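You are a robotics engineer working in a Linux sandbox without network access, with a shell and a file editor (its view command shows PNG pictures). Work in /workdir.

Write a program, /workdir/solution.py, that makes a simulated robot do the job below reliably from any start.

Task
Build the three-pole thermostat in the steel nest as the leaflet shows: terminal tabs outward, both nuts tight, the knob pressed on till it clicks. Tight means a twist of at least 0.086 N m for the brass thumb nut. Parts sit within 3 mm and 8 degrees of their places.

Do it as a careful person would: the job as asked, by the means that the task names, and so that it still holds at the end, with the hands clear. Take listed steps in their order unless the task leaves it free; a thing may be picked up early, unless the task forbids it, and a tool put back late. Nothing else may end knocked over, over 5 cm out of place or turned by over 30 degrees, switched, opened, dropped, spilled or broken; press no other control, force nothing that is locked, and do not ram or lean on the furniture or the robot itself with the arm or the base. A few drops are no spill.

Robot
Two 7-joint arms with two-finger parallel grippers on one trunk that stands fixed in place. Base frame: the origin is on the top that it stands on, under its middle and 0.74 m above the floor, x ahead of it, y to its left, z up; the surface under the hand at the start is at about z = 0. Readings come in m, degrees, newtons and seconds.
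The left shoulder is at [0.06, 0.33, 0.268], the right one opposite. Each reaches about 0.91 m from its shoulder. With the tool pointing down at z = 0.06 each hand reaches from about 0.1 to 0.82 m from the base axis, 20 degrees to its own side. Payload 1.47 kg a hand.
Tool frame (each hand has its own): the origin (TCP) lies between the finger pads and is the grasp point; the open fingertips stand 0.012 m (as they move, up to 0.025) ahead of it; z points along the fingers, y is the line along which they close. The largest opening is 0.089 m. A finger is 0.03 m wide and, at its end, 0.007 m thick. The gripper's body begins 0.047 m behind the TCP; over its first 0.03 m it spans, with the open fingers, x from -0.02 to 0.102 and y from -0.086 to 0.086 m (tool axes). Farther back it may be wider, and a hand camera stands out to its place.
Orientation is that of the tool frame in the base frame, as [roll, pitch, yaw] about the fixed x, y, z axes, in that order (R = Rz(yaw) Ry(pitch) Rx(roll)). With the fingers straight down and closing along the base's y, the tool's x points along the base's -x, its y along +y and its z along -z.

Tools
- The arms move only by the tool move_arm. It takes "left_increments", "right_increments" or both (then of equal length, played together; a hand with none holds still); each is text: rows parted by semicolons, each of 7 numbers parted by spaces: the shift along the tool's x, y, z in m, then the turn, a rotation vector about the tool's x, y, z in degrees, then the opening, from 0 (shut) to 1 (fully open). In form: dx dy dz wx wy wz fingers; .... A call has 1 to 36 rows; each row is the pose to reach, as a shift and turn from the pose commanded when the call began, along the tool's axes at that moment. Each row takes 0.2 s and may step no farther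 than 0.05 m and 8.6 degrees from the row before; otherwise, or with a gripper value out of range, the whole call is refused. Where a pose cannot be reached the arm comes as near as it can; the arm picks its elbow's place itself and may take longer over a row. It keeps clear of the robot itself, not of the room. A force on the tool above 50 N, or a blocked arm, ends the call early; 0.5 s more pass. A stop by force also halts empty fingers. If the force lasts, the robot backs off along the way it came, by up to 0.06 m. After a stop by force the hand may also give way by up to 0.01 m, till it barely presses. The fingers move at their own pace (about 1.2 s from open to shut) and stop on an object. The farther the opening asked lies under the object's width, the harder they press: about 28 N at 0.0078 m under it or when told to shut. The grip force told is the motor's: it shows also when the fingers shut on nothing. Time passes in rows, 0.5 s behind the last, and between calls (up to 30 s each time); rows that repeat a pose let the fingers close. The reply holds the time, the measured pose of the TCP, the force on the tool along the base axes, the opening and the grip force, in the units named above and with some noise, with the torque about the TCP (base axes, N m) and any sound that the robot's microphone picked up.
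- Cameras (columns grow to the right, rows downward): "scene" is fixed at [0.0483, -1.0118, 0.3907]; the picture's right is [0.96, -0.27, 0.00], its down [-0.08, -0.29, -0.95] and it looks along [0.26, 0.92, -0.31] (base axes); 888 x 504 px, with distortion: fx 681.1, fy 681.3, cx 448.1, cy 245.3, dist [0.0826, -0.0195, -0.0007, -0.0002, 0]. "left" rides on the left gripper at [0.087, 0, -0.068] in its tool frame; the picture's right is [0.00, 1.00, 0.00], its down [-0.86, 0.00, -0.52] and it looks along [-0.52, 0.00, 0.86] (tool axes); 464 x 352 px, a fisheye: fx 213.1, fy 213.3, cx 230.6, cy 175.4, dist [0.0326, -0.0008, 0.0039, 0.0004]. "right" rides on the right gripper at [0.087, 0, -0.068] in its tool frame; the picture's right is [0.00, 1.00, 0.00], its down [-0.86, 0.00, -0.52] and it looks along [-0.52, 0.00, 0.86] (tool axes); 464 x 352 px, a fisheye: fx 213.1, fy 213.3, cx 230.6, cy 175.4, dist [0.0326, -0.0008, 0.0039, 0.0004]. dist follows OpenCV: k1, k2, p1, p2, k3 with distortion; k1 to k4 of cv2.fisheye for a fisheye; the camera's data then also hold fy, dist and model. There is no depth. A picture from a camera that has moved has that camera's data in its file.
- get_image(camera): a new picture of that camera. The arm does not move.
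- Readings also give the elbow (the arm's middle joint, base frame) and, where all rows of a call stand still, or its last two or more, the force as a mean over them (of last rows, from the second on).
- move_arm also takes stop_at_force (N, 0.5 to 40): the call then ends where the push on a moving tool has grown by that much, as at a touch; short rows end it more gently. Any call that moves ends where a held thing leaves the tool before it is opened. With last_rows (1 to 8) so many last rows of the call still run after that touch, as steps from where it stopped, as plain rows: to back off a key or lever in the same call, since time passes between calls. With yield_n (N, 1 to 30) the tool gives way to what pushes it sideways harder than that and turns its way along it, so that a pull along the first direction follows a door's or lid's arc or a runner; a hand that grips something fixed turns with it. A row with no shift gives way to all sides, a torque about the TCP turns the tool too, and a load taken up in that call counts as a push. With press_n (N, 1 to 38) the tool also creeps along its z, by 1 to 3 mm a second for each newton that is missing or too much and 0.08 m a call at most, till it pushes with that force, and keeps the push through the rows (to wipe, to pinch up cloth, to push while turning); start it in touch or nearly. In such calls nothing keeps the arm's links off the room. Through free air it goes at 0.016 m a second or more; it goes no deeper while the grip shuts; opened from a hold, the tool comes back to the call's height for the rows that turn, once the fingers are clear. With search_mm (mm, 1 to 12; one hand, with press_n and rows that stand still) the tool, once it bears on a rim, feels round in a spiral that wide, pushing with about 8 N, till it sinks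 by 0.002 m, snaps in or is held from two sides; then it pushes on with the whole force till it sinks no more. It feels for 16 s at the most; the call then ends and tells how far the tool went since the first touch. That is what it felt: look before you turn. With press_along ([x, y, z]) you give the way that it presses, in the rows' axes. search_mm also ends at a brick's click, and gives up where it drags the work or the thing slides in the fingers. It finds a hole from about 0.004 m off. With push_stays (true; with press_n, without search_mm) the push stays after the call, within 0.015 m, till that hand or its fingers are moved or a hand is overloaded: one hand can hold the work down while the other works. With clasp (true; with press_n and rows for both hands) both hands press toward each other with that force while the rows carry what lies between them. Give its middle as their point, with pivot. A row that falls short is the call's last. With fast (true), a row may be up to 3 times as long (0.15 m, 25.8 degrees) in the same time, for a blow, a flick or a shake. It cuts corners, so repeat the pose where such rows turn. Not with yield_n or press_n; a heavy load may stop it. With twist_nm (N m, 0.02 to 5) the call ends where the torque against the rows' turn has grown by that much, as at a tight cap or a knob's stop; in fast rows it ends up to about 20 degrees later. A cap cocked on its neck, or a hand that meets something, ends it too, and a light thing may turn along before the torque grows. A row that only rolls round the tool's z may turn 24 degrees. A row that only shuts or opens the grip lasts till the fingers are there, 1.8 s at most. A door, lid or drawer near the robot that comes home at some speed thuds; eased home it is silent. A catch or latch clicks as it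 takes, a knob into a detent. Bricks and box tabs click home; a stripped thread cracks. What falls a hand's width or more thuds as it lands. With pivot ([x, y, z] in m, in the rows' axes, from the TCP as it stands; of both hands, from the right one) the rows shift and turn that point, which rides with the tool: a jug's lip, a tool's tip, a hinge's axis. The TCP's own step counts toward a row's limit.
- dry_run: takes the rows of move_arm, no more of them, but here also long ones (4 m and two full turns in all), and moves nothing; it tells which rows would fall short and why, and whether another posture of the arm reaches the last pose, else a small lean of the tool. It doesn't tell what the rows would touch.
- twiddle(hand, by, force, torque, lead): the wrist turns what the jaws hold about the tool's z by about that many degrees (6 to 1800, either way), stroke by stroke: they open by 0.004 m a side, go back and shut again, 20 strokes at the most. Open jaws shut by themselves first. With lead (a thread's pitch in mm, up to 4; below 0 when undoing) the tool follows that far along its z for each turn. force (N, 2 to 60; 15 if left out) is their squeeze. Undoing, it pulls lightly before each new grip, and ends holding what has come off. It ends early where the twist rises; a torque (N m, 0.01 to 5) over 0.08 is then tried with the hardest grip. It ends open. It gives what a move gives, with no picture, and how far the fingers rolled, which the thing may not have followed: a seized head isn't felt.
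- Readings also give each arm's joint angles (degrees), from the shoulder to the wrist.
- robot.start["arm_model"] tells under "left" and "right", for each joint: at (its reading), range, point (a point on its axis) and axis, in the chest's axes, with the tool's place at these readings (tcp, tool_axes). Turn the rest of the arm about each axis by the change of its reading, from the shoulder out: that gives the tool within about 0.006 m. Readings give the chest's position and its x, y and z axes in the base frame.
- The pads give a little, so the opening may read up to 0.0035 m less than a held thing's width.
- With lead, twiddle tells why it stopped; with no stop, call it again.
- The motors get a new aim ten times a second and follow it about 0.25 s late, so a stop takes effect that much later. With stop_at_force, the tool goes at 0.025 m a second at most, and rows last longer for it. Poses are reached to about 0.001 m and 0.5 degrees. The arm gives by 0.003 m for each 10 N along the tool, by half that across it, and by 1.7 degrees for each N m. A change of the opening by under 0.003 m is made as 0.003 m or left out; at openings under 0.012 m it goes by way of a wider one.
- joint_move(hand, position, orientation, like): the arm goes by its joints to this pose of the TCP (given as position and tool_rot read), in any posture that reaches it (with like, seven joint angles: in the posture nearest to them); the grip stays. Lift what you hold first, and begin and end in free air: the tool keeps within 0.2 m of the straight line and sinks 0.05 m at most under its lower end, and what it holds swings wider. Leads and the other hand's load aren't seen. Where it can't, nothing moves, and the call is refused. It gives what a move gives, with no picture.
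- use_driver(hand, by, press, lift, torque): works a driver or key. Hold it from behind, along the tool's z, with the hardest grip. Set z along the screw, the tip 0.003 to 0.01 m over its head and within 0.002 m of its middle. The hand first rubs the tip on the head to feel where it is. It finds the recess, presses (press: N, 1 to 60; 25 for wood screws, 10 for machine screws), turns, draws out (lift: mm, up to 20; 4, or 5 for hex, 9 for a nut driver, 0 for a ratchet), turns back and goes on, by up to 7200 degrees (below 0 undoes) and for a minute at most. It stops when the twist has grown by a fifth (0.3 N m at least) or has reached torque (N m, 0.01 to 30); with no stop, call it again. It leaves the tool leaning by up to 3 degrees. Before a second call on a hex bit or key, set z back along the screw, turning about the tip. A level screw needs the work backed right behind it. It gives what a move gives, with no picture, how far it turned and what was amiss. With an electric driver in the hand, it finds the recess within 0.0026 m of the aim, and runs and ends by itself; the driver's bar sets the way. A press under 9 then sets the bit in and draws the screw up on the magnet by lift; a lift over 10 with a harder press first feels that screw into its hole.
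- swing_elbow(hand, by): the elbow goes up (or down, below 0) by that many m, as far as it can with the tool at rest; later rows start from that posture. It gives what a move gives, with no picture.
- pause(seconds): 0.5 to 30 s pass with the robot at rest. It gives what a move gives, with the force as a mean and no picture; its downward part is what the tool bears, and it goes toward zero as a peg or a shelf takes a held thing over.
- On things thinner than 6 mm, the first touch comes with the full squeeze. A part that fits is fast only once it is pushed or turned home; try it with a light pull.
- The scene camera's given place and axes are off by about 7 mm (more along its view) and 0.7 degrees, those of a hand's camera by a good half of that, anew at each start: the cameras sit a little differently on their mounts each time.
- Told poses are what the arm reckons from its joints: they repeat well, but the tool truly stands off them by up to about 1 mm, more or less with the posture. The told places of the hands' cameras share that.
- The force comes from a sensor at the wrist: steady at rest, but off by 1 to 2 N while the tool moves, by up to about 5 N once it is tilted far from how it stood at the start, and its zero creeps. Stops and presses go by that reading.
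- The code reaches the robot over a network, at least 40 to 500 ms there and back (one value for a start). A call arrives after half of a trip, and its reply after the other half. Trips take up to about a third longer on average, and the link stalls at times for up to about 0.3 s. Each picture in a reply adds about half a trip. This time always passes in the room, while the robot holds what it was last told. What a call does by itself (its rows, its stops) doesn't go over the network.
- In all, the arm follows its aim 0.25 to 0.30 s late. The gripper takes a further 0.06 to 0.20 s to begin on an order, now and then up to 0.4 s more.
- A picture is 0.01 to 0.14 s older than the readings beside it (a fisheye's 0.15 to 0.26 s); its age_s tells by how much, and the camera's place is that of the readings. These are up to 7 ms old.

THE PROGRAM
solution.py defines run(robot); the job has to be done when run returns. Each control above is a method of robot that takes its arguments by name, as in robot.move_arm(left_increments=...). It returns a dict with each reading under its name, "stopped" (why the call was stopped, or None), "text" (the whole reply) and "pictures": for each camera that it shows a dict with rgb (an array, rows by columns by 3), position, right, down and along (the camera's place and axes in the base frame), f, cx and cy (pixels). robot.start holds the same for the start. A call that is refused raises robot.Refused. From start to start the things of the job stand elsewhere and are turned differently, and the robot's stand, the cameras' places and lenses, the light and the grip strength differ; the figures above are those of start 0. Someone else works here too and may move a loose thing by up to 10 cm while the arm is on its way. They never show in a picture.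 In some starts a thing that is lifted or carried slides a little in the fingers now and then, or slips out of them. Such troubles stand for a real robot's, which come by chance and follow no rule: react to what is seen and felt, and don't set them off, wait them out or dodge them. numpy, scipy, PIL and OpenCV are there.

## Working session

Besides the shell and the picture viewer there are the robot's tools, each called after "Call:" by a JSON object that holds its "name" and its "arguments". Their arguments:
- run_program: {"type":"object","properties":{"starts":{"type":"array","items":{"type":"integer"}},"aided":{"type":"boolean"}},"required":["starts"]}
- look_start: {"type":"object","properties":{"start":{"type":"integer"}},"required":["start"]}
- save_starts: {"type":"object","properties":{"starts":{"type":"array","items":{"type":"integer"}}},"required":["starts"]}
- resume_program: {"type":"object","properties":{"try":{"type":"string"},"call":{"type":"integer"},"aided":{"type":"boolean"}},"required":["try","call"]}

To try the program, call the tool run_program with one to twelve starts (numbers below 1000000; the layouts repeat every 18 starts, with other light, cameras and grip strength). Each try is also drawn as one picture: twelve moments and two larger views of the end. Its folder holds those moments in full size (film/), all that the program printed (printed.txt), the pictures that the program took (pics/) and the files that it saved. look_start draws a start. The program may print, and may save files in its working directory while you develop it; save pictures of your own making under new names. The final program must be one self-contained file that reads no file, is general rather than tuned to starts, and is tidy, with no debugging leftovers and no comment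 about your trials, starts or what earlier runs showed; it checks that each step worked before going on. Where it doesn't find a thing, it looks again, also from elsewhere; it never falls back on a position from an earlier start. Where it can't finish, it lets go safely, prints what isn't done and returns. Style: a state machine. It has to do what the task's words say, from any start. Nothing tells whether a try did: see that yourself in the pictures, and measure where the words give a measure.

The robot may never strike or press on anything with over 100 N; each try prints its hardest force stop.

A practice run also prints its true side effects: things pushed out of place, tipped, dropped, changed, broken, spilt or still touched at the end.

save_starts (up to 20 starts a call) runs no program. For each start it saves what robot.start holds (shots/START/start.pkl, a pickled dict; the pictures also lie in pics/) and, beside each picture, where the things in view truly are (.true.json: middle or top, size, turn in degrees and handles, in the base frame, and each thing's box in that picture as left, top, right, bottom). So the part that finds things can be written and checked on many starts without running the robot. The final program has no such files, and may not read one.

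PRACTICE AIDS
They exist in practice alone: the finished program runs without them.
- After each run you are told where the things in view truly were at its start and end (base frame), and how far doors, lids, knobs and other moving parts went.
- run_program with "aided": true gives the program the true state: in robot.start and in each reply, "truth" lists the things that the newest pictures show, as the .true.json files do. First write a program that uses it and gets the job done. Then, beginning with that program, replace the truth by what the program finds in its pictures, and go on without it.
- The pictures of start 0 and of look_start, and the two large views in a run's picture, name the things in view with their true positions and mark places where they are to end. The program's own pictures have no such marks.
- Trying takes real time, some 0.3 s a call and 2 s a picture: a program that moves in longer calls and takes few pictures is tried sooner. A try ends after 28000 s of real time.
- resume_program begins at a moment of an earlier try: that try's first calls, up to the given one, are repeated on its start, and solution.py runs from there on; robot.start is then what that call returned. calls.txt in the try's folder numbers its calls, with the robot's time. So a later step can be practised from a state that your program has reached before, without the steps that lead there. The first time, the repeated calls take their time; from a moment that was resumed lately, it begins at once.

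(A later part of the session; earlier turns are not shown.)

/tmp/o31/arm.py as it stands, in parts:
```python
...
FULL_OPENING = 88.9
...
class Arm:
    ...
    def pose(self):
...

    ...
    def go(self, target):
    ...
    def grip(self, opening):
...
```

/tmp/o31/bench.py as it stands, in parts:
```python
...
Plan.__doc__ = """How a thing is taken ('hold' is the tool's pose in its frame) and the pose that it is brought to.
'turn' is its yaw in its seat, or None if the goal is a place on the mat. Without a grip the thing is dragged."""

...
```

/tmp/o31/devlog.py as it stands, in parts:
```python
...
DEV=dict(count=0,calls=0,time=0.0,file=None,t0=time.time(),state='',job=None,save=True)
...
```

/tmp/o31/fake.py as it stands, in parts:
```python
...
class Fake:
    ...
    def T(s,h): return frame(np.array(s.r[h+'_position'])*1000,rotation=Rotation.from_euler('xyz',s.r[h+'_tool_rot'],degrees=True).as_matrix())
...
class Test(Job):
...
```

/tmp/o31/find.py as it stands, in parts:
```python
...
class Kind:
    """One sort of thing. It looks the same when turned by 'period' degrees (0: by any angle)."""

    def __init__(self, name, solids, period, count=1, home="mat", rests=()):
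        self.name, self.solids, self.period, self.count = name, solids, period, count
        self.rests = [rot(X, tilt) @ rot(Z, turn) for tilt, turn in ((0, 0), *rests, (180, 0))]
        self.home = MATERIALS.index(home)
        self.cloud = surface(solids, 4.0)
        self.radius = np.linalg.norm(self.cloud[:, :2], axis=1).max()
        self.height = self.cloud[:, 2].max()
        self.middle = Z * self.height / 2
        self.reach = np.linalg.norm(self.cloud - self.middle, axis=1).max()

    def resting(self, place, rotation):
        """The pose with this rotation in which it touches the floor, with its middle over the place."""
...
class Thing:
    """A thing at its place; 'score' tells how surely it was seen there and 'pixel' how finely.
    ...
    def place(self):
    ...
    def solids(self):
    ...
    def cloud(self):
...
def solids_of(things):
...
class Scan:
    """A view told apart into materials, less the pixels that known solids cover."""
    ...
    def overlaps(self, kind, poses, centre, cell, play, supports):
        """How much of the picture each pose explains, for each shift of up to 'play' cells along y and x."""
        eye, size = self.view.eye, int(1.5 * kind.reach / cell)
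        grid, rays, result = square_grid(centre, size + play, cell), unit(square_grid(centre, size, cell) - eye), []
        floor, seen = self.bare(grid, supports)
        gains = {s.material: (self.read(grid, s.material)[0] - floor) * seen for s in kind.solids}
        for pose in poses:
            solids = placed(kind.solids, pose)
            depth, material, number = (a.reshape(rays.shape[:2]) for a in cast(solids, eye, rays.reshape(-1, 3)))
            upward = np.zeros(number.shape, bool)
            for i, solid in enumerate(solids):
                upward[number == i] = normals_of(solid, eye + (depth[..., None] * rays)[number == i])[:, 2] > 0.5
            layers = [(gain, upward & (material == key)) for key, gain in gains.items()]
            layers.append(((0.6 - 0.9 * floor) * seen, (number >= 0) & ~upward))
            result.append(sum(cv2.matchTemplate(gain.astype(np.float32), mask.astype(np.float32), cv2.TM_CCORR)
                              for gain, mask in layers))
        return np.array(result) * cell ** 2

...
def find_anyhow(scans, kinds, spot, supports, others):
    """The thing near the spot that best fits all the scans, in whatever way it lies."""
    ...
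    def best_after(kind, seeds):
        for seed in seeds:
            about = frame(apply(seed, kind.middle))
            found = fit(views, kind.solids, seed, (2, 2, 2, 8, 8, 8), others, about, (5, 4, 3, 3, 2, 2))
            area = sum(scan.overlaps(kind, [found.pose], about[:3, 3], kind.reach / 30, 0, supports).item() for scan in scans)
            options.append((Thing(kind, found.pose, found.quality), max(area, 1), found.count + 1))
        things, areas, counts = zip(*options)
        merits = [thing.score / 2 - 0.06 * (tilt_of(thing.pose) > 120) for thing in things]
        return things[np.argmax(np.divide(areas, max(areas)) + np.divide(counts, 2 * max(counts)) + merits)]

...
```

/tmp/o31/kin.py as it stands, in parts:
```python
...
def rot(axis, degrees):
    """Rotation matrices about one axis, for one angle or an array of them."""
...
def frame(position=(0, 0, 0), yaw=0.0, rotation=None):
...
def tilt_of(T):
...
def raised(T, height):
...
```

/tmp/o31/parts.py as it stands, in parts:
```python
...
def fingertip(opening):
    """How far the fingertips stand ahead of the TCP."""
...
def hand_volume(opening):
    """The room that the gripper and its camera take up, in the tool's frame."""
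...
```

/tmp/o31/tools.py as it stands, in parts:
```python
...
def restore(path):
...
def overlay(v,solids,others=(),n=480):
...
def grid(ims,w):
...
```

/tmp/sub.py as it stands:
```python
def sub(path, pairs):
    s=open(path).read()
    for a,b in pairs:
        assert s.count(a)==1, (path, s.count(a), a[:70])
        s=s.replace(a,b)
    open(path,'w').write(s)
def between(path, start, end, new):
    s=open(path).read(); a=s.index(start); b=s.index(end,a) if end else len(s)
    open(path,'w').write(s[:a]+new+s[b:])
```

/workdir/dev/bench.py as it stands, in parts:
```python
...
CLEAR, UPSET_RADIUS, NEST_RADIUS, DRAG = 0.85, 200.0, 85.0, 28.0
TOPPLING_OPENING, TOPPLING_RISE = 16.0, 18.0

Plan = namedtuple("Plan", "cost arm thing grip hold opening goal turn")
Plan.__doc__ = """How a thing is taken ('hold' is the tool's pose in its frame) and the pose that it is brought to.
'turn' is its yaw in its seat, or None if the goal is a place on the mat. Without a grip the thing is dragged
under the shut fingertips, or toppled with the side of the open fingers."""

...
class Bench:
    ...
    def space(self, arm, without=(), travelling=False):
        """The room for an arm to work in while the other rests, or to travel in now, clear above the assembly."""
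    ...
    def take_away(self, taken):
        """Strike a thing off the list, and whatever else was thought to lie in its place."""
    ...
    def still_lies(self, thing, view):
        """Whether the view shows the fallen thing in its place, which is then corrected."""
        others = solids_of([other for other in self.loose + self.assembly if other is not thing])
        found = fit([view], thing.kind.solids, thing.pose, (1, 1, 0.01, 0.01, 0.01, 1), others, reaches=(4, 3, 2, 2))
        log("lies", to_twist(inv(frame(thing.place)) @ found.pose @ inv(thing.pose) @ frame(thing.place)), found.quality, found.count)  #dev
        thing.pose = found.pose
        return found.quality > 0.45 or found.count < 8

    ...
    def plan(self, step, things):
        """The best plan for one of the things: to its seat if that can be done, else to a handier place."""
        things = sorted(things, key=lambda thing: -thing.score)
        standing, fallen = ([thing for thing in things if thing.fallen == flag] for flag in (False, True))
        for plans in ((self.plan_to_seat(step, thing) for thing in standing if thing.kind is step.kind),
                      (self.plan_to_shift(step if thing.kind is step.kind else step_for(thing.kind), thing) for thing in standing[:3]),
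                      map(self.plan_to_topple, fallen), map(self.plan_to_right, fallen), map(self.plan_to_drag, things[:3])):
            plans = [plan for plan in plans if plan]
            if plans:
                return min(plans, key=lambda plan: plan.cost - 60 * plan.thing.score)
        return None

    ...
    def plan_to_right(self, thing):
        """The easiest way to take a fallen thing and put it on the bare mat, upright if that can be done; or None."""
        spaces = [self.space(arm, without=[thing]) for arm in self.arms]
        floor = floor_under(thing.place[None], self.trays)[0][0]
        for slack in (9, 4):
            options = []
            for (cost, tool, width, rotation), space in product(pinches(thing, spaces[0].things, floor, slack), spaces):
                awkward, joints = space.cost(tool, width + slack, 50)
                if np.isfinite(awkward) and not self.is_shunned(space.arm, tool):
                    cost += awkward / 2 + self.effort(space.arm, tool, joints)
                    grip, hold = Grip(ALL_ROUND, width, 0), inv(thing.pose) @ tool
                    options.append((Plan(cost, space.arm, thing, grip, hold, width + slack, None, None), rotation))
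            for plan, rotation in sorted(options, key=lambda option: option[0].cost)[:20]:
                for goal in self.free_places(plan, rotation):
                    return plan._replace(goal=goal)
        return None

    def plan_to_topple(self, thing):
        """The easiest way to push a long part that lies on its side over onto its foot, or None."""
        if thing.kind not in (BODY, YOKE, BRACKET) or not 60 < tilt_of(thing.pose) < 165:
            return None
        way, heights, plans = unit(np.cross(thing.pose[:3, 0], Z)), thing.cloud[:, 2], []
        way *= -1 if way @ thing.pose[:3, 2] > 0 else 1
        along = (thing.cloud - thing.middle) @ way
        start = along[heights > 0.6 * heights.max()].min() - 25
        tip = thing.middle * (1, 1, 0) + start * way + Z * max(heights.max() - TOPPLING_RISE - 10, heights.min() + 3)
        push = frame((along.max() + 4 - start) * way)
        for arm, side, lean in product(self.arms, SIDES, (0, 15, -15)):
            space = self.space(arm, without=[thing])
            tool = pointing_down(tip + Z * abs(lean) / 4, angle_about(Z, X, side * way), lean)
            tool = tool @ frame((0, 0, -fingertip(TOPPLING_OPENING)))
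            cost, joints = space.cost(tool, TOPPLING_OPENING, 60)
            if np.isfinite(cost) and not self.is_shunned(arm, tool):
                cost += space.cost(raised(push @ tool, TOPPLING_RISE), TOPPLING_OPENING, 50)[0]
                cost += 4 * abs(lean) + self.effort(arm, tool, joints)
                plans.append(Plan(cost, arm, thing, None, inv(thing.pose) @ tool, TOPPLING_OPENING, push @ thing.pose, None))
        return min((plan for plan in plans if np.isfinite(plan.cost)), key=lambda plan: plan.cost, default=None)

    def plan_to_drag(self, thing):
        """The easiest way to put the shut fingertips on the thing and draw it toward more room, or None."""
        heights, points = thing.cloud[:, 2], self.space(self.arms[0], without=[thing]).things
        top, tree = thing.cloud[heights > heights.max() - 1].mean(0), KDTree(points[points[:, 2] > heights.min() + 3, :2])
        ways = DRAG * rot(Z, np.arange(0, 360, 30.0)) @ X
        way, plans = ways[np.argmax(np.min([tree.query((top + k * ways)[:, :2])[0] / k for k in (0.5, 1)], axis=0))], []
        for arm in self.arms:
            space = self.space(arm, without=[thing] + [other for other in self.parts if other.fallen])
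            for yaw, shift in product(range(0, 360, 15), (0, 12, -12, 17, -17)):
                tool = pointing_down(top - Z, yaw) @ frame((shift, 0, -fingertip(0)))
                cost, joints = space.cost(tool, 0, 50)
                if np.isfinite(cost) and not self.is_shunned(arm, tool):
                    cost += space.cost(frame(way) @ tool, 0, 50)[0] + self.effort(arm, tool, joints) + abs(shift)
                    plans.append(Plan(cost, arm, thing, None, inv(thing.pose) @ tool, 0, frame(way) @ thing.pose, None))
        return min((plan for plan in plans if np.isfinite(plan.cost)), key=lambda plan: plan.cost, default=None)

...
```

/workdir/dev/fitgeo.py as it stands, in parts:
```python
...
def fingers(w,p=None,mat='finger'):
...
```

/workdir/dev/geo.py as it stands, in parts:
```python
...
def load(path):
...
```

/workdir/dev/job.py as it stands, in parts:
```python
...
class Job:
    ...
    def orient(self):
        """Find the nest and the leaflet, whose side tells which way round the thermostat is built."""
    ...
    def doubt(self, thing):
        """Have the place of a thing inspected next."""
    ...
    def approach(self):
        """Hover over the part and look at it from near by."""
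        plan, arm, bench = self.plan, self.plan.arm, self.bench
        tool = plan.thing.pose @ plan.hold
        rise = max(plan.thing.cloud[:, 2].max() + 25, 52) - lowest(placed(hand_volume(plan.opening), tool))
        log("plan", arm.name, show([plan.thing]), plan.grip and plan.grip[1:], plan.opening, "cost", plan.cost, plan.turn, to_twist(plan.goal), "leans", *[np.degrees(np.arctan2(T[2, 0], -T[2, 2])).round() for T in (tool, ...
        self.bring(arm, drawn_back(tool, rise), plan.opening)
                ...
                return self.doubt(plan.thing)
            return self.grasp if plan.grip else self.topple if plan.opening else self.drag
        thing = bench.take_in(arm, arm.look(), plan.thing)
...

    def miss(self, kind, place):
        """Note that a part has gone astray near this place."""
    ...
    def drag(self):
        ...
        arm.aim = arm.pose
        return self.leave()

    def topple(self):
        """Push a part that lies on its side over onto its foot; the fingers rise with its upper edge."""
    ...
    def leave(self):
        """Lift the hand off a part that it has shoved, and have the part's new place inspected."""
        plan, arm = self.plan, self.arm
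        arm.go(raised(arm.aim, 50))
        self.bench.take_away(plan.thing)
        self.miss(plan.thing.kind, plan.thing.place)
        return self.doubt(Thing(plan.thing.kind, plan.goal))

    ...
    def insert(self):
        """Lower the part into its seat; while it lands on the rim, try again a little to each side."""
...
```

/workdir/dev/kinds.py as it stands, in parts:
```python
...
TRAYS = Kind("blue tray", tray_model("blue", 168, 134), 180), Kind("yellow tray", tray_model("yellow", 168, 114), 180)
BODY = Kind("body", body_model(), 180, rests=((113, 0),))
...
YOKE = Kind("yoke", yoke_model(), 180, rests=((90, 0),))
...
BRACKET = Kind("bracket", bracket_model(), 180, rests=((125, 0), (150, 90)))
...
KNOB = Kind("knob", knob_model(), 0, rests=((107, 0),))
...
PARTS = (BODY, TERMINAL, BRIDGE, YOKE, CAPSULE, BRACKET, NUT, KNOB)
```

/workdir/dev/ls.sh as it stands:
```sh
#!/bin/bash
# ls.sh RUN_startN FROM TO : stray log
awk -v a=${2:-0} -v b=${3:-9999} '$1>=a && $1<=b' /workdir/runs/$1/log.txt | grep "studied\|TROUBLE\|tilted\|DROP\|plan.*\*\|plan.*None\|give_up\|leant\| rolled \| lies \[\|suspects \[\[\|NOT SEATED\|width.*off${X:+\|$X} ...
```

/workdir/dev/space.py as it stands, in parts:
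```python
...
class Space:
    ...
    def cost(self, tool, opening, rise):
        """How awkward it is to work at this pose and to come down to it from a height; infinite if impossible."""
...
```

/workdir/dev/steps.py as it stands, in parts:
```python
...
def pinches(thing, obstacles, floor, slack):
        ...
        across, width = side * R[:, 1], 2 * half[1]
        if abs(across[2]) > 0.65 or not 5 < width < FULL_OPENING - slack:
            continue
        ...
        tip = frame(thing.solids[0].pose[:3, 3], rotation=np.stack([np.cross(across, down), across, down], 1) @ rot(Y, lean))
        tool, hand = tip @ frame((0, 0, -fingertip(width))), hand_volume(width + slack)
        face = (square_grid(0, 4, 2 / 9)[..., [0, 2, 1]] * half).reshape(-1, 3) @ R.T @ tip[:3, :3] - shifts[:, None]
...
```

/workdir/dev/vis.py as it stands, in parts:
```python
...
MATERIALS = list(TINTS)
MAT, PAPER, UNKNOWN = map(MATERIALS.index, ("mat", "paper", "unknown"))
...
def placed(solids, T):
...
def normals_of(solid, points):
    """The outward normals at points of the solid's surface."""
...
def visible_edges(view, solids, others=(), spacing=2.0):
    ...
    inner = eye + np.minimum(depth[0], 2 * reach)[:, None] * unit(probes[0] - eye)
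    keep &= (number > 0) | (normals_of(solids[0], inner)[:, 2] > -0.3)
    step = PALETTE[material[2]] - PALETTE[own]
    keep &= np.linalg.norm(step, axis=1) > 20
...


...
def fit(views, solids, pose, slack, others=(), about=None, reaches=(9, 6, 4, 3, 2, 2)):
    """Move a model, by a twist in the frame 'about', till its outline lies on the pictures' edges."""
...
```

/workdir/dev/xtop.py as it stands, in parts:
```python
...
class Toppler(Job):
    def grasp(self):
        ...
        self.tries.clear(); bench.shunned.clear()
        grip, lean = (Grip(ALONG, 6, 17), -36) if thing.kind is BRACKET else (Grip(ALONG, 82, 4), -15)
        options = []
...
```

```bash
cd /workdir/dev; python - <<'E'
import json
for t in json.load(open('/workdir/shots/3/pics/000_scene.true.json'))['things']:
    if t['name'].split()[-1] in('bracket','body','yoke'): print({k:t[k] for k in t if k!='box'})
E
PYTHONPATH=/tmp python - <<'E'
from sub import *
between('bench.py','    def plan_to_topple(','    def plan_to_drag(','')
sub('bench.py',[('\nTOPPLING_OPENING, TOPPLING_RISE = 16.0, 18.0',''),
("Without a grip the thing is dragged\nunder the shut fingertips, or toppled with the side of the open fingers.","Without a grip the thing is dragged."),
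('map(self.plan_to_topple, fallen), ',''),('for slack in (9, 4):','for slack in (9, 4, 2.8):')])
between('job.py','        return self.leave()\n\n    def topple','        self.bench.take_away(plan.thing)\n        self.miss(plan.thing.kind, plan.thing.place)\n        return self.doubt(Thing','        arm.go(raised(arm.aim, 50))\n')
sub('job.py',[('self.topple if plan.opening else self.drag','self.drag')])
E
cat > /tmp/tb2.py <<'E'
import sys; sys.path.insert(0,'/workdir/dev')
from fake import *
n=1; r=Fake(n); r.swings=0; r.width=0; j=Test(r); j.n=n; j.notes=[]; DEV['job']=j; DEV['save']=False
j.orient(); b=j.bench
b.loose=[t for t in b.loose if t.kind in TRAYS or t.kind is KNOB]
for kind,rest in ((BRACKET,1),(BRACKET,2),(BODY,1),(YOKE,1)):
  for yaw in (0,100,220):
    th=Thing(kind,kind.resting(np.array([380,-280,0.]),rot(Z,yaw)@kind.rests[rest]),fallen=True); t=time.time()
    p=b.plan_to_right(th)
    lean=lambda T: np.degrees(np.arctan2(T[2,0],-T[2,2])).round()
    print(kind.name,tilt_of(th.pose).round(),yaw,p and (p.arm.name,round(p.cost),p.grip.width,p.opening,'leans',lean(th.pose@p.hold),lean(p.goal@p.hold),'tilt',tilt_of(p.goal).round(),(p.hold@frame((0,0,fingertip(p.grip.width))))[:3,3].round()),'%.1fs'%(time.time()-t))
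E
OMP_NUM_THREADS=1 python /tmp/tb2.py; grep -n "picture.*inspect" ../runs/041_start1/log.txt | head -6
```

```text
{'name': 'ceramic switch body', 'centre': [0.839, -0.09, 0.036], 'size': [0.082, 0.054, 0.072], 'yaw': 129.0, 'tilt': 0, 'foot_top_z': [0.0, 0.072]}
{'name': 'pusher yoke', 'centre': [0.323, 0.164, 0.005], 'size': [0.086, 0.024, 0.009], 'yaw': -68.0, 'tilt': 0, 'foot_top_z': [0.0, 0.009]}
{'name': 'spindle bracket', 'centre': [0.245, 0.0, 0.016], 'size': [0.086, 0.04, 0.032], 'yaw': 6.0, 'tilt': 0, 'foot_top_z': [0.0, 0.032]}
bracket 125.0 0 ('right', 102, 86.0, 88.8, 'leans', 70.0, -30.0, 'tilt', 25.0, array([ 0., -5.,  2.])) 1.6s
bracket 125.0 100 ('right', 102, 86.0, 88.8, 'leans', -30.0, 70.0, 'tilt', 25.0, array([ 0., -8., 12.])) 1.5s
bracket 125.0 220 ('right', 114, 86.0, 88.8, 'leans', -30.0, 70.0, 'tilt', 25.0, array([-0., -8., 12.])) 1.8s
bracket 150.0 0 ('right', 121, 39.6, 48.6, 'leans', 70.0, -40.0, 'tilt', 40.0, array([-13.,  -0.,   5.])) 0.8s
bracket 150.0 100 ('right', 176, 39.6, 48.6, 'leans', -10.0, 55.0, 'tilt', 85.0, array([-3., -0., 17.])) 0.8s
bracket 150.0 220 ('right', 175, 39.6, 48.6, 'leans', -10.0, 55.0, 'tilt', 85.0, array([-3., -0., 17.])) 0.8s
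body 113.0 0 ('right', 126, 82.0, 86.0, 'leans', -30.0, 70.0, 'tilt', 13.0, array([  0., -15.,  13.])) 1.0s
body 113.0 100 ('right', 117, 82.0, 86.0, 'leans', -30.0, 70.0, 'tilt', 13.0, array([  0., -15.,  13.])) 0.8s
body 113.0 220 ('right', 125, 82.0, 86.0, 'leans', -30.0, 70.0, 'tilt', 13.0, array([  0., -15.,  13.])) 0.8s
yoke 90.0 0 ('right', 292, 8.8, 17.8, 'leans', 0.0, 0.0, 'tilt', 90.0, array([  0., -12.,   4.])) 0.7s
yoke 90.0 100 ('right', 287, 8.8, 17.8, 'leans', 0.0, -0.0, 'tilt', 90.0, array([  0., -12.,   4.])) 0.7s
yoke 90.0 220 ('right', 291, 8.8, 17.8, 'leans', 0.0, -0.0, 'tilt', 90.0, array([  0., -12.,   4.])) 0.8s
71:  75  170.7       picture 011_inspect wall 134 cpu 22
76:  81  183.7       picture 012_inspect wall 144 cpu 24
81:  87  200.1       picture 013_inspect wall 156 cpu 26
89:  92  216.9       picture 014_inspect wall 174 cpu 34
93:  97  229.2       picture 015_inspect wall 183 cpu 36
96: 101  237.8       picture 016_inspect wall 191 cpu 39
```

```bash
cd /workdir/dev; PYTHONPATH=/tmp python - <<'E'
from sub import *
sub('steps.py',[("not 5 < width < FULL_OPENING - slack:","not 5 < width < FULL_OPENING - 2.5:"),
("hand_volume(width + slack)","hand_volume(min(width + slack, FULL_OPENING))")])
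sub('bench.py',[('for slack in (9, 4, 2.8):','for slack in (9, 4):'),
('''                awkward, joints = space.cost(tool, width + slack, 50)
''','''                opening = min(width + slack, FULL_OPENING)
                awkward, joints = space.cost(tool, opening, 50)
'''),("grip, hold, width + slack, None, None), rotation))","grip, hold, opening, None, None), rotation))")])
E
OMP_NUM_THREADS=1 python /tmp/tb2.py | cut -c1-110
cat > /tmp/tb.py <<'E'
import sys; sys.path.insert(0,'/workdir/dev')
from tools import *
V=[restore(f'/workdir/runs/041_start1/{n}_inspect.pkl') for n in ('014','015','016')]
v=V[0]; parts=[t for t in v.loose if t.kind in PARTS and t.kind is not BRACKET]; sup=[t for t in v.loose if t.kind in TRAYS]+v.assembly
print([(t.kind.name,t.place.round()) for t in parts if np.linalg.norm(t.place[:2]-(280,-220))<130], [(t['centre'],t['yaw'],t['tilt']) for t in v.truth if 'bracket' in t['name']])
ims=[]
for k in (BRACKET,YOKE):
    th=find_anyhow([Scan(x,solids_of(parts)) for x in V],[k],np.array([279,-218.6,-1.]),sup,solids_of(parts+sup))
    print(th.score,tilt_of(th.pose),th.middle,th.cloud[:,2].min()); ims+=[overlay(x,th.solids,n=400) for x in V]
cv2.imwrite('/tmp/a.png',grid(ims,3))
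E
OMP_NUM_THREADS=1 python /tmp/tb.py
```

```text
bracket 125.0 0 ('right', 102, 86.0, 88.9, 'leans', 70.0, -30.0, 'tilt', 25.0, array([ 0., -5.,  2.])) 1.9s
bracket 125.0 100 ('right', 102, 86.0, 88.9, 'leans', -30.0, 70.0, 'tilt', 25.0, array([ 0., -8., 12.])) 1.7s
bracket 125.0 220 ('right', 114, 86.0, 88.9, 'leans', -30.0, 70.0, 'tilt', 25.0, array([-0., -8., 12.])) 2.0s
bracket 150.0 0 ('right', 121, 39.6, 48.6, 'leans', 70.0, -40.0, 'tilt', 40.0, array([-13.,  -0.,   5.])) 1.1s
bracket 150.0 100 ('right', 176, 39.6, 48.6, 'leans', -10.0, 55.0, 'tilt', 85.0, array([-3., -0., 17.])) 1.2s
bracket 150.0 220 ('right', 175, 39.6, 48.6, 'leans', -10.0, 55.0, 'tilt', 85.0, array([-3., -0., 17.])) 1.2s
body 113.0 0 ('right', 126, 82.0, 88.9, 'leans', -30.0, 70.0, 'tilt', 13.0, array([  0., -15.,  13.])) 1.2s
body 113.0 100 ('right', 117, 82.0, 88.9, 'leans', -30.0, 70.0, 'tilt', 13.0, array([  0., -15.,  13.])) 0.9s
body 113.0 220 ('right', 125, 82.0, 88.9, 'leans', -30.0, 70.0, 'tilt', 13.0, array([  0., -15.,  13.])) 0.9s
yoke 90.0 0 ('right', 69, 86.0, 88.9, 'leans', -30.0, 55.0, 'tilt', 5.0, array([ 0., -4., 12.])) 2.8s
yoke 90.0 100 ('right', 59, 86.0, 88.9, 'leans', -30.0, 55.0, 'tilt', 5.0, array([ 0., -4., 12.])) 2.9s
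yoke 90.0 220 ('right', 67, 86.0, 88.9, 'leans', -30.0, 55.0, 'tilt', 5.0, array([-0., -4., 12.])) 3.2s
[('nut', array([ 181., -258.,   -0.])), ('nut', array([ 263., -115.,   -0.]))] [([0.285, -0.229, 0.011], -150.0, 127)]
0.6737588652482269 126.29072182193875 [ 283.51 -228.79   10.93] -0.8542670700214288
0.5609284332688588 55.36307301990973 [ 288.54 -220.73   23.32] 10.88909124780219
```

View /tmp/a.png

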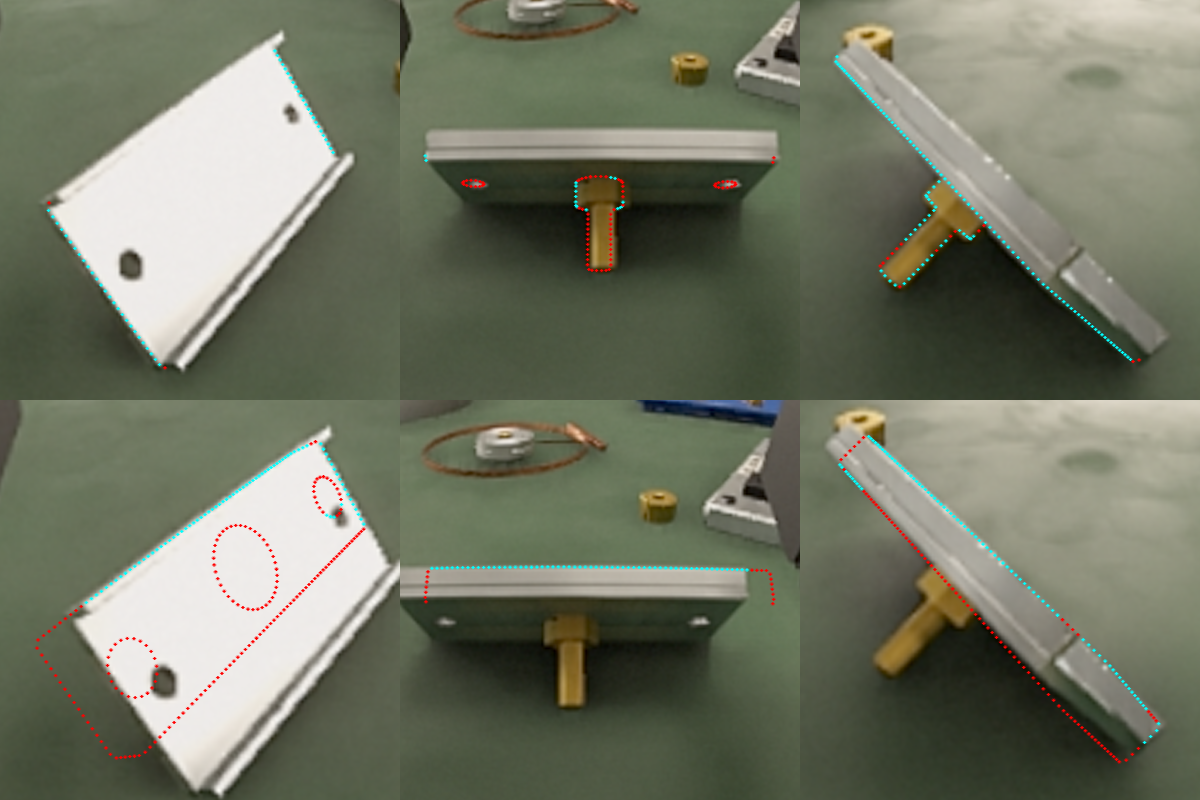

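```bash
cd /workdir/dev; grep -n "^Solid" vis.py; PYTHONPATH=/tmp python - <<'E'
from sub import *
sub('vis.py',[('''    keep &= (number > 0) | (normals_of(solids[0], inner)[:, 2] > -0.3)
''','''    keep &= np.concatenate([normals_of(s, inner[number == i])[:, 2] * (s.shape == "box") for i, s in enumerate(solids)]) > -0.3
''')])
sub('find.py',[('''It looks the same when turned by 'period' degrees (0: by any angle)."""''',
'''It looks the same when turned by 'period' degrees (0: by any angle). 'whole' is its
    model with a colour also for the sides, which show well only when it has fallen over."""'''),
('''        self.home = MATERIALS.index(home)
''','''        self.whole = [s._replace(material=solids[0].material) if s.material == UNKNOWN else s for s in solids]
        self.home = MATERIALS.index(home)
'''),
('''* seen for s in kind.solids}''','''* seen for s in kind.whole}'''),
('''            solids = placed(kind.solids, pose)
            depth, material''','''            solids = placed(kind.whole, pose)
            depth, material'''),
('found = fit(views, kind.solids, seed,','found = fit(views, kind.whole, seed,')])
sub('bench.py',[('found = fit([view], thing.kind.solids, thing.pose, (1, 1,','found = fit([view], thing.kind.whole, thing.pose, (1, 1,')])
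E
sed -i 's/for k in (BRACKET,YOKE):/for k in ([BRACKET,YOKE],):/; s/,\[k\],np/,k,np/; s/overlay(x,th.solids/overlay(x,placed(th.kind.whole,th.pose)/; s/print(th.score/print(th.kind.name,th.score/' /tmp/tb.py; OMP_NUM_THREADS=1 python /tmp/tb.py; cat tstray.py | head -50
```

```text
21:Solid = namedtuple("Solid", "shape pose half material fillet")
[('nut', array([ 181., -258.,   -0.])), ('nut', array([ 263., -115.,   -0.]))] [([0.285, -0.229, 0.011], -150.0, 127)]
bracket 0.8349673202614379 126.79313075180154 [ 283.45 -228.53   10.84] -1.0375770178746215
from dropdata import *
from multiprocessing import Pool
import sys
def lying(scans, kind, spot, trays, others):
    views=[s.view for s in scans]
    poses=[kind.resting(spot*(1,1,0),rot(Z,yaw)@rest) for rest in kind.rests for yaw in range(0,360 if abs(rest[2,2])<0.99 else kind.period or 1,15)]
    out=[]
    def refine(seeds):
        for seed in seeds:
            f=fit(views,kind.solids,seed,(2,2,2,8,8,8),others,frame(apply(seed,kind.middle)),(5,4,3,3,2,2))
            area=sum(s.overlaps(kind,[f.pose],apply(f.pose,kind.middle),kind.reach/30,0,trays).item() for s in scans)
            out.append([area,f.quality,f.count,f.pose,tilt_of(seed),0])
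        top=max(o[0] for o in out); most=max(o[2] for o in out)
        for o in out: o[5]=o[0]/top+0.5*o[1]+0.5*o[2]/most-0.06*(tilt_of(o[3])>120)
        out.sort(key=lambda o:-o[5])
    refine(matched(scans,kind,poses,18,trays,(0,4,8,14))[:6])
    refine([out[0][3]@frame(kind.middle,rotation=rot(X,flip)@rot(Z,turn))@frame(-kind.middle) for flip in (0,180) for turn in range(0,kind.period or 1,90)])
    return out
def work(c):
    kind=KINDS[c['name']]; views=[restore(f) for f in c['near'] or [c['fell']]]; v=views[-1]
    trays=[t for t in v.loose if t.kind in TRAYS]
    near=[t for t in v.loose if t.kind not in TRAYS and t.score>0.85 and np.linalg.norm(t.place-c['p'])>16]
    known=solids_of(v.assembly+near)
    scans=[Scan(w,known) for w in views]
    rng=np.random.default_rng(1); t0=time.time()
    out=lying(scans,kind,c['p']+rng.uniform(-6,6,3),trays,known+solids_of(trays))
    top=max(o[0] for o in out)
    b=out[0]; mid=(kind.cloud.max(0)+kind.cloud.min(0))/2
    rival=next((o for o in out if o[3][:3,2]@b[3][:3,2]<0.9 and not (kind is NUT and abs(o[3][:3,2]@b[3][:3,2])>0.9)),None)
    txt='%s %s true %d got %.0f (seed %.0f) off %s area %.0f/%.0f q %.2f n %d | rival %s  %.0fs'%(c['tag'],c['name'][:4],c['truth']['tilt'],tilt_of(b[3]),b[4],(apply(b[3],mid)-c['p']).round(1),b[0],top,b[1],b[2],rival and '%.0f %.0f %.2f %d margin %.2f'%(tilt_of(rival[3]),rival[0],rival[1],rival[2],b[5]-rival[5]),time.time()-t0)
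    ims=[overlay(w,placed(kind.solids,b[3]),known+solids_of(trays),150) for w in views]
    while len(ims)<3: ims.append(np.zeros_like(ims[0]))
    cv2.putText(ims[0],c['tag'],(2,12),0,0.45,(255,255,255),1)
    return txt,ims
if __name__=='__main__':
    cv2.setNumThreads(1)
    cs=[c for c in cases() if c['name'] in sys.argv[1].split(',')]
    with Pool(2) as p: R=p.map(work,cs)
    for t,_ in R: print(t)
    cv2.imwrite('/tmp/o.png',grid([i for _,ims in R for i in ims],12))
```

View /tmp/a.png

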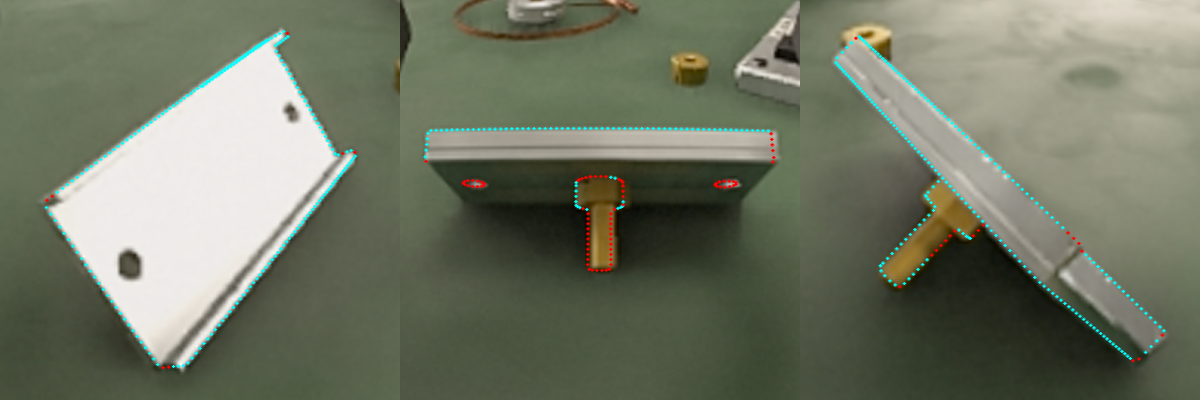

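```bash
cd /workdir/dev; sed -i 's/(Grip(ALONG, 82, 4), -15)/(Grip(ALONG, 8.5, 40, 35), -20)/' xtop.py; python build.py exp xtop
```

```text
(no output)
```

Call:
{"name": "run_program", "arguments": {"starts": [0,1,2,10,5], "aided": true}}

```text
start 0: the program ran to its end; ended at 427 s after 159 calls; force stops 0; side effects: none; picture: runs/042_start0/film.png
truly, at the start (base frame, m): ceramic switch body middle [0.222, 0.233, 0.036], turned -124.0 degrees; brass terminal middle [0.195, 0.076, 0.013], turned -107.0 degrees; brass terminal middle [0.185, 0.032, 0.013], turned -102.0 degrees; brass terminal middle [0.176, -0.011, 0.013], turned -97.0 degrees; brass terminal middle [0.24, 0.065, 0.013], turned -107.0 degrees; brass terminal middle [0.23, 0.022, 0.013], turned -102.0 degrees; brass terminal middle [0.221, -0.021, 0.013], turned -97.0 degrees; contact bridge middle [0.404, 0.064, 0.02], turned -59.0 degrees; contact bridge middle [0.425, 0.025, 0.02], turned -63.0 degrees; contact bridge middle [0.445, -0.013, 0.02], turned -67.0 degrees; pusher yoke middle [0.222, -0.238, 0.005], turned 136.0 degrees; sensor capsule middle [0.492, -0.486, 0.008], turned -2.0 degrees; spindle bracket middle [0.331, -0.487, 0.016], turned -163.0 degrees; brass thumb nut middle [0.334, -0.254, 0.005], turned 84.0 degrees; brass thumb nut middle [0.395, -0.363, 0.005], turned 162.0 degrees; dial knob middle [0.413, -0.23, 0.01], turned 33.0 degrees
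truly, at the end (base frame, m): ceramic switch body middle [0.197, 0.248, 0.016], turned 92.0 degrees; brass terminal middle [0.195, 0.076, 0.013], turned -107.0 degrees; brass terminal middle [0.185, 0.032, 0.013], turned -102.0 degrees; brass terminal middle [0.176, -0.011, 0.013], turned -97.0 degrees; brass terminal middle [0.24, 0.065, 0.013], turned -107.0 degrees; brass terminal middle [0.23, 0.022, 0.013], turned -102.0 degrees; brass terminal middle [0.221, -0.021, 0.013], turned -97.0 degrees; contact bridge middle [0.404, 0.064, 0.02], turned -59.0 degrees; contact bridge middle [0.425, 0.025, 0.02], turned -63.0 degrees; contact bridge middle [0.445, -0.013, 0.02], turned -67.0 degrees; pusher yoke middle [0.222, -0.238, 0.005], turned 136.0 degrees; sensor capsule middle [0.492, -0.486, 0.008], turned -2.0 degrees; spindle bracket middle [0.331, -0.487, 0.016], turned -163.0 degrees; brass thumb nut middle [0.334, -0.254, 0.005], turned 84.0 degrees; brass thumb nut middle [0.395, -0.363, 0.005], turned 162.0 degrees; dial knob middle [0.413, -0.23, 0.01], turned 33.0 degrees
Not done: switch body

start 1: the program ran to its end; ended at 339 s after 138 calls; force stops 0; side effects: none; picture: runs/042_start1/film.png
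truly, at the start (base frame, m): ceramic switch body middle [0.42, 0.32, 0.036], turned 54.0 degrees; brass terminal middle [0.183, 0.194, 0.013], turned -78.0 degrees; brass terminal middle [0.195, 0.151, 0.013], turned -73.0 degrees; brass terminal middle [0.207, 0.108, 0.013], turned -68.0 degrees; brass terminal middle [0.227, 0.206, 0.013], turned -78.0 degrees; brass terminal middle [0.239, 0.163, 0.013], turned -73.0 degrees; brass terminal middle [0.251, 0.121, 0.013], turned -68.0 degrees; contact bridge middle [0.384, 0.157, 0.02], turned -75.0 degrees; contact bridge middle [0.394, 0.114, 0.02], turned -79.0 degrees; contact bridge middle [0.403, 0.071, 0.02], turned -83.0 degrees; pusher yoke middle [0.387, -0.336, 0.005], turned -133.0 degrees; sensor capsule middle [0.159, -0.082, 0.008], turned -39.0 degrees; spindle bracket middle [0.38, -0.23, 0.016], turned 155.0 degrees; brass thumb nut middle [0.264, -0.116, 0.005], turned 66.0 degrees; brass thumb nut middle [0.182, -0.259, 0.005], turned 15.0 degrees; dial knob middle [0.353, -0.135, 0.01], turned -6.0 degrees
truly, at the end (base frame, m): ceramic switch body middle [0.42, 0.32, 0.036], turned 54.0 degrees; brass terminal middle [0.183, 0.194, 0.013], turned -78.0 degrees; brass terminal middle [0.195, 0.151, 0.013], turned -73.0 degrees; brass terminal middle [0.207, 0.108, 0.013], turned -68.0 degrees; brass terminal middle [0.227, 0.206, 0.013], turned -78.0 degrees; brass terminal middle [0.239, 0.163, 0.013], turned -73.0 degrees; brass terminal middle [0.251, 0.121, 0.013], turned -68.0 degrees; contact bridge middle [0.384, 0.157, 0.02], turned -75.0 degrees; contact bridge middle [0.394, 0.114, 0.02], turned -79.0 degrees; contact bridge middle [0.403, 0.071, 0.02], turned -83.0 degrees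; pusher yoke middle [0.387, -0.336, 0.005], turned -133.0 degrees; sensor capsule middle [0.159, -0.082, 0.008], turned -39.0 degrees; spindle bracket middle [0.494, -0.368, 0.016], turned 28.0 degrees; brass thumb nut middle [0.264, -0.116, 0.005], turned 66.0 degrees; brass thumb nut middle [0.182, -0.259, 0.005], turned 15.0 degrees; dial knob middle [0.353, -0.135, 0.01], turned -6.0 degrees
grasp: stopped in row 7 (right hand): the held thing left the tool; the commanded pose is now the measured one
The thermostat is built.

start 2: the program ran to its end; ended at 472 s after 183 calls; force stops 0; side effects: none; picture: runs/042_start2/film.png
truly, at the start (base frame, m): ceramic switch body middle [0.266, 0.337, 0.036], turned 144.0 degrees; brass terminal middle [0.225, 0.053, 0.013], turned -89.0 degrees; brass terminal middle [0.229, 0.008, 0.013], turned -84.0 degrees; brass terminal middle [0.234, -0.036, 0.013], turned -79.0 degrees; brass terminal middle [0.271, 0.057, 0.013], turned -89.0 degrees; brass terminal middle [0.275, 0.013, 0.013], turned -84.0 degrees; brass terminal middle [0.279, -0.032, 0.013], turned -79.0 degrees; contact bridge middle [0.481, 0.132, 0.02], turned -74.0 degrees; contact bridge middle [0.491, 0.09, 0.02], turned -78.0 degrees; contact bridge middle [0.501, 0.047, 0.02], turned -82.0 degrees; pusher yoke middle [0.286, -0.297, 0.005], turned -143.0 degrees; sensor capsule middle [0.227, -0.144, 0.008], turned -88.0 degrees; spindle bracket middle [0.487, -0.315, 0.016], turned -40.0 degrees; brass thumb nut middle [0.436, -0.108, 0.005], turned 42.0 degrees; brass thumb nut middle [0.336, -0.18, 0.005], turned -59.0 degrees; dial knob middle [0.346, -0.414, 0.01], turned -52.0 degrees
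truly, at the end (base frame, m): ceramic switch body middle [0.266, 0.337, 0.036], turned 144.0 degrees; brass terminal middle [0.225, 0.053, 0.013], turned -89.0 degrees; brass terminal middle [0.229, 0.008, 0.013], turned -84.0 degrees; brass terminal middle [0.234, -0.036, 0.013], turned -79.0 degrees; brass terminal middle [0.271, 0.057, 0.013], turned -89.0 degrees; brass terminal middle [0.275, 0.013, 0.013], turned -84.0 degrees; brass terminal middle [0.279, -0.032, 0.013], turned -79.0 degrees; contact bridge middle [0.481, 0.132, 0.02], turned -74.0 degrees; contact bridge middle [0.491, 0.09, 0.02], turned -78.0 degrees; contact bridge middle [0.501, 0.047, 0.02], turned -82.0 degrees; pusher yoke middle [0.286, -0.297, 0.005], turned -143.0 degrees; sensor capsule middle [0.227, -0.144, 0.008], turned -88.0 degrees; spindle bracket middle [0.497, -0.34, 0.016], turned -149.0 degrees; brass thumb nut middle [0.494, -0.178, 0.005], turned 42.0 degrees; brass thumb nut middle [0.336, -0.18, 0.005], turned -59.0 degrees; dial knob middle [0.346, -0.414, 0.01], turned -52.0 degrees
The thermostat is built.

start 10: the program ran to its end; ended at 448 s after 178 calls; force stops 0; side effects: none; picture: runs/042_start10/film.png
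truly, at the start (base frame, m): ceramic switch body middle [0.261, 0.398, 0.036], turned 5.0 degrees; brass terminal middle [0.187, 0.227, 0.013], turned -124.0 degrees; brass terminal middle [0.164, 0.189, 0.013], turned -119.0 degrees; brass terminal middle [0.142, 0.15, 0.013], turned -114.0 degrees; brass terminal middle [0.226, 0.204, 0.013], turned -124.0 degrees; brass terminal middle [0.204, 0.165, 0.013], turned -119.0 degrees; brass terminal middle [0.182, 0.127, 0.013], turned -114.0 degrees; contact bridge middle [0.406, 0.295, 0.02], turned -86.0 degrees; contact bridge middle [0.406, 0.251, 0.02], turned -90.0 degrees; contact bridge middle [0.407, 0.207, 0.02], turned -94.0 degrees; pusher yoke middle [0.411, 0.066, 0.005], turned 161.0 degrees; sensor capsule middle [0.346, -0.15, 0.008], turned -18.0 degrees; spindle bracket middle [0.267, -0.444, 0.016], turned 98.0 degrees; brass thumb nut middle [0.363, -0.259, 0.005], turned -142.0 degrees; brass thumb nut middle [0.447, -0.159, 0.005], turned -44.0 degrees; dial knob middle [0.214, -0.201, 0.01], turned 20.0 degrees
truly, at the end (base frame, m): ceramic switch body middle [0.18, -0.042, 0.016], turned -118.0 degrees; brass terminal middle [0.187, 0.227, 0.013], turned -124.0 degrees; brass terminal middle [0.164, 0.189, 0.013], turned -119.0 degrees; brass terminal middle [0.142, 0.15, 0.013], turned -114.0 degrees; brass terminal middle [0.226, 0.204, 0.013], turned -124.0 degrees; brass terminal middle [0.204, 0.165, 0.013], turned -119.0 degrees; brass terminal middle [0.182, 0.127, 0.013], turned -114.0 degrees; contact bridge middle [0.406, 0.295, 0.02], turned -86.0 degrees; contact bridge middle [0.406, 0.251, 0.02], turned -90.0 degrees; contact bridge middle [0.407, 0.207, 0.02],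 turned -94.0 degrees; pusher yoke middle [0.411, 0.066, 0.005], turned 161.0 degrees; sensor capsule middle [0.346, -0.15, 0.008], turned -18.0 degrees; spindle bracket middle [0.267, -0.444, 0.016], turned 98.0 degrees; brass thumb nut middle [0.363, -0.259, 0.005], turned -142.0 degrees; brass thumb nut middle [0.447, -0.159, 0.005], turned -44.0 degrees; dial knob middle [0.214, -0.201, 0.01], turned 20.0 degrees
Not done: switch body

start 5: the program ran to its end; ended at 439 s after 187 calls; force stops 0; side effects: none; picture: runs/042_start5/film.png
truly, at the start (base frame, m): ceramic switch body middle [0.157, -0.187, 0.036], turned 30.0 degrees; brass terminal middle [0.267, -0.093, 0.013], turned 1.0 degrees; brass terminal middle [0.311, -0.089, 0.013], turned 6.0 degrees; brass terminal middle [0.356, -0.085, 0.013], turned 11.0 degrees; brass terminal middle [0.263, -0.047, 0.013], turned 1.0 degrees; brass terminal middle [0.307, -0.043, 0.013], turned 6.0 degrees; brass terminal middle [0.351, -0.039, 0.013], turned 11.0 degrees; contact bridge middle [0.249, 0.144, 0.02], turned 30.0 degrees; contact bridge middle [0.288, 0.165, 0.02], turned 26.0 degrees; contact bridge middle [0.327, 0.185, 0.02], turned 22.0 degrees; pusher yoke middle [0.455, 0.124, 0.005], turned 65.0 degrees; sensor capsule middle [0.54, -0.114, 0.008], turned -56.0 degrees; spindle bracket middle [0.79, 0.02, 0.016], turned 52.0 degrees; brass thumb nut middle [0.79, -0.087, 0.005], turned -128.0 degrees; brass thumb nut middle [0.599, 0.034, 0.005], turned -89.0 degrees; dial knob middle [0.697, -0.135, 0.01], turned -13.0 degrees
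truly, at the end (base frame, m): ceramic switch body middle [0.157, -0.187, 0.036], turned 30.0 degrees; brass terminal middle [0.267, -0.093, 0.013], turned 1.0 degrees; brass terminal middle [0.311, -0.089, 0.013], turned 6.0 degrees; brass terminal middle [0.356, -0.085, 0.013], turned 11.0 degrees; brass terminal middle [0.263, -0.047, 0.013], turned 1.0 degrees; brass terminal middle [0.307, -0.043, 0.013], turned 6.0 degrees; brass terminal middle [0.351, -0.039, 0.013], turned 11.0 degrees; contact bridge middle [0.249, 0.144, 0.02], turned 30.0 degrees; contact bridge middle [0.288, 0.165, 0.02], turned 26.0 degrees; contact bridge middle [0.327, 0.185, 0.02], turned 22.0 degrees; pusher yoke middle [0.455, 0.124, 0.005], turned 65.0 degrees; sensor capsule middle [0.541, -0.108, 0.008], turned -53.0 degrees; spindle bracket middle [0.504, -0.266, 0.016], turned -119.0 degrees; brass thumb nut middle [0.79, -0.087, 0.005], turned -128.0 degrees; brass thumb nut middle [0.599, 0.034, 0.005], turned -89.0 degrees; dial knob middle [0.697, -0.135, 0.01], turned -13.0 degrees
The thermostat is built.
```

```bash
cd /workdir/dev; for n in 0 1 2 10 5; do echo "--$n"; X="DONE\|SLANT" ./ls.sh 042_start$n | grep -v "true tilted\|plan.* None \[.*leans -\?0.00 -\?0.00\|width [58]\.[0-9]0" | sed 's/{.*}//; s/None \[.*\]//; s/tool off.*//; s/, (\[.*//' | cut -c1-120; done
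```

```text
--0
40 plan right body(222,232,56|0.92) (8.5, 32, -35.0, 0.0) 22.50 cost 59.87  leans -15.00 -15.00
55 DONE switch body 
69 DROPPING body [212.07 209.68 33.42] 87.94
76 suspects [[171.0, 251.0, -1.0]]
102 studied [170.51 250.7 -1. ] 3 ('body(180,224,-36|0.18)', 103.0
106 suspects [[73.0, 313.0, -1.0]]
106 studied [ 73.18 313.01 -1. ] 0 []
150 == give_up switch body
150 give_up switch body 
--1
42 DONE bracket 
57 TROUBLE LEFT TOOL
64 DONE bracket 
76 DROPPING bracket [ 292.13 -244.73 25.48] 104.06
83 suspects [[277.0, -217.0, -1.0], [345.0, -127.0, -1.0]]
100 studied [ 344.65 -126.79 -1. ] 3 ('yoke(332,-115,-26|0.20)', 85.0
114 studied [ 277.28 -217.29 -1. ] 3 ('brac(276,-217,30|0.80)', 127.0
114 plan right brac*(276,-217,30|0.80) (86.0, 0, 0.0, 0.0) 88.90 cost 102.12  leans -30.00 70.00
117 lies [ 0.77 -0. -0. 0. 0. 0.24] 0.68 118
121 width 86.10 
135 DONE bracket 
--2
37 plan right nut(433,-110,-0|0.86) (16, 2.5, 0.0, 0.0) 30 cost 74.63  leans -36.00 -36.00
47 width 16.00 
56 DONE bracket 
62 width 6.10 
67 DROPPING bracket [ 454.65 -337.84 25.39] 104.03
74 suspects [[442.0, -309.0, -1.0]]
88 studied [ 442.26 -309.09 -1. ] 3 ('brac(440,-308,31|0.72)', 128.0
88 plan right brac*(440,-308,31|0.72) (86.0, 0, 0.0, 0.0) 88.90 cost 102.99  leans -30.00 70.00
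92 lies [ 0.33 -0.55 0. 0. 0. -0.35] 0.67 117
96 width 86.00 
109 DONE bracket 
115 width 6.10 
121 DROPPING bracket [ 494.59 -337.85 25.48] 103.97
128 suspects [[484.0, -312.0, -1.0], [283.0, -296.0, -1.0]]
142 studied [ 282.75 -296.05 -1. ] 3 ('yoke(286,-297,37|0.90)', 0.0
158 studied [ 483.59 -311.89 -1. ] 3 ('brac(482,-312,30|0.82)', 127.0
158 plan right brac*(482,-312,30|0.82) (86.0, 0, 0.0, 0.0) 88.90 cost 98.15  leans -30.00 70.00
162 lies [ 0.23 -0.25 0. -0. 0. -0.73] 0.72 126
166 width 86.00 
180 DONE bracket 
--10
75 DONE switch body 
87 DROPPING body [168.88 -77.65 33.54] 88.00
94 suspects [[150.0, -19.0, -1.0]]
108 studied [150.04 -19.19 -1. ] 3 ('body(176,-38,-112|0.26)', 112.0
137 suspects [[163.0, -46.0, -1.0]]
148 studied [163.25 -45.92 -1. ] 3 ('body(162,-35,-116|0.22)', 112.0
174 == give_up switch body
174 give_up switch body 
--5
37 plan right brac(789,20,52|0.99) (40, 2, 0.0, 0.0) 54 cost 54.92  leans 30.00 30.00
45 width 40.00 
58 DONE bracket 
64 width 6.00 
70 DROPPING bracket [ 493.46 -258.48 25.36] 104.03
77 suspects [[498.0, -391.0, -1.0], [479.0, -283.0, -1.0]]
94 studied [ 479.48 -282.78 -1. ] 3 ('brac(477,-285,151|0.77)', 127.0
94 plan right brac*(477,-285,151|0.77) (86.0, 0, 0.0, 0.0) 88.90 cost 98.14  leans -30.00 70.00
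97 lies [-0.09 1.8 -0. -0. -0. -1.89] 0.55 101
101 width 85.90 
114 DONE bracket 
120 width 6.00 
125 DROPPING bracket [ 493.46 -258.54 25.39] 104.00
132 suspects [[498.0, -391.0, -1.0], [482.0, -279.0, -1.0]]
146 studied [ 482.3 -279.26 -1. ] 3 ('brac(479,-284,150|0.74)', 127.0
146 plan right brac*(479,-284,150|0.74) (86.0, 0, 0.0, 0.0) 88.90 cost 99.60  leans -20.00 70.00
149 lies [-0.46 0.8 -0. -0. -0. -0.7 ] 0.74 124
153 width 85.90 
180 studied [ 503.66 -265.08 0. ] 3 ('brac(504,-265,61|0.84)', 0.0
184 DONE bracket 
```

```bash
cd /workdir/dev; cat > /tmp/tb.py <<'E'
import sys; sys.path.insert(0,'/workdir/dev')
from tools import *
ims=[]
for run,spot in (('042_start0',(170.5,250.7,-1)),('042_start10',(150,-19,-1))):
    V=[restore(f) for f in sorted(glob.glob(f'/workdir/runs/{run}/*_inspect.pkl'))[:3]]
    v=V[0]; parts=[t for t in v.loose if t.kind in PARTS and t.kind is not BODY]; sup=[t for t in v.loose if t.kind in TRAYS]+v.assembly
    print([(t['centre'],t['yaw'],t['tilt']) for x in V for t in x.truth if 'body' in t['name']][:1])
    th=find_anyhow([Scan(x,solids_of(parts)) for x in V],[BODY],np.array(spot,float),sup,solids_of(parts+sup))
    print(th.kind.name,th.score,tilt_of(th.pose),th.middle,th.cloud[:,2].min()); ims+=[overlay(x,placed(th.kind.whole,th.pose),n=360) for x in V]
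cv2.imwrite('/tmp/a.png',grid(ims,3))
E
OMP_NUM_THREADS=1 python /tmp/tb.py
```

```text
[([0.197, 0.248, 0.016], 92.0, 114)]
body 0.18341121495327103 103.3035696867059 [153.59 246.34  26.91] -17.774307689577043
[([0.171, -0.038, 0.016], -120.0, 114)]
body 0.28209459459459457 108.2302014221622 [140.53 -32.13  23.85] 0.6214476878369268
```

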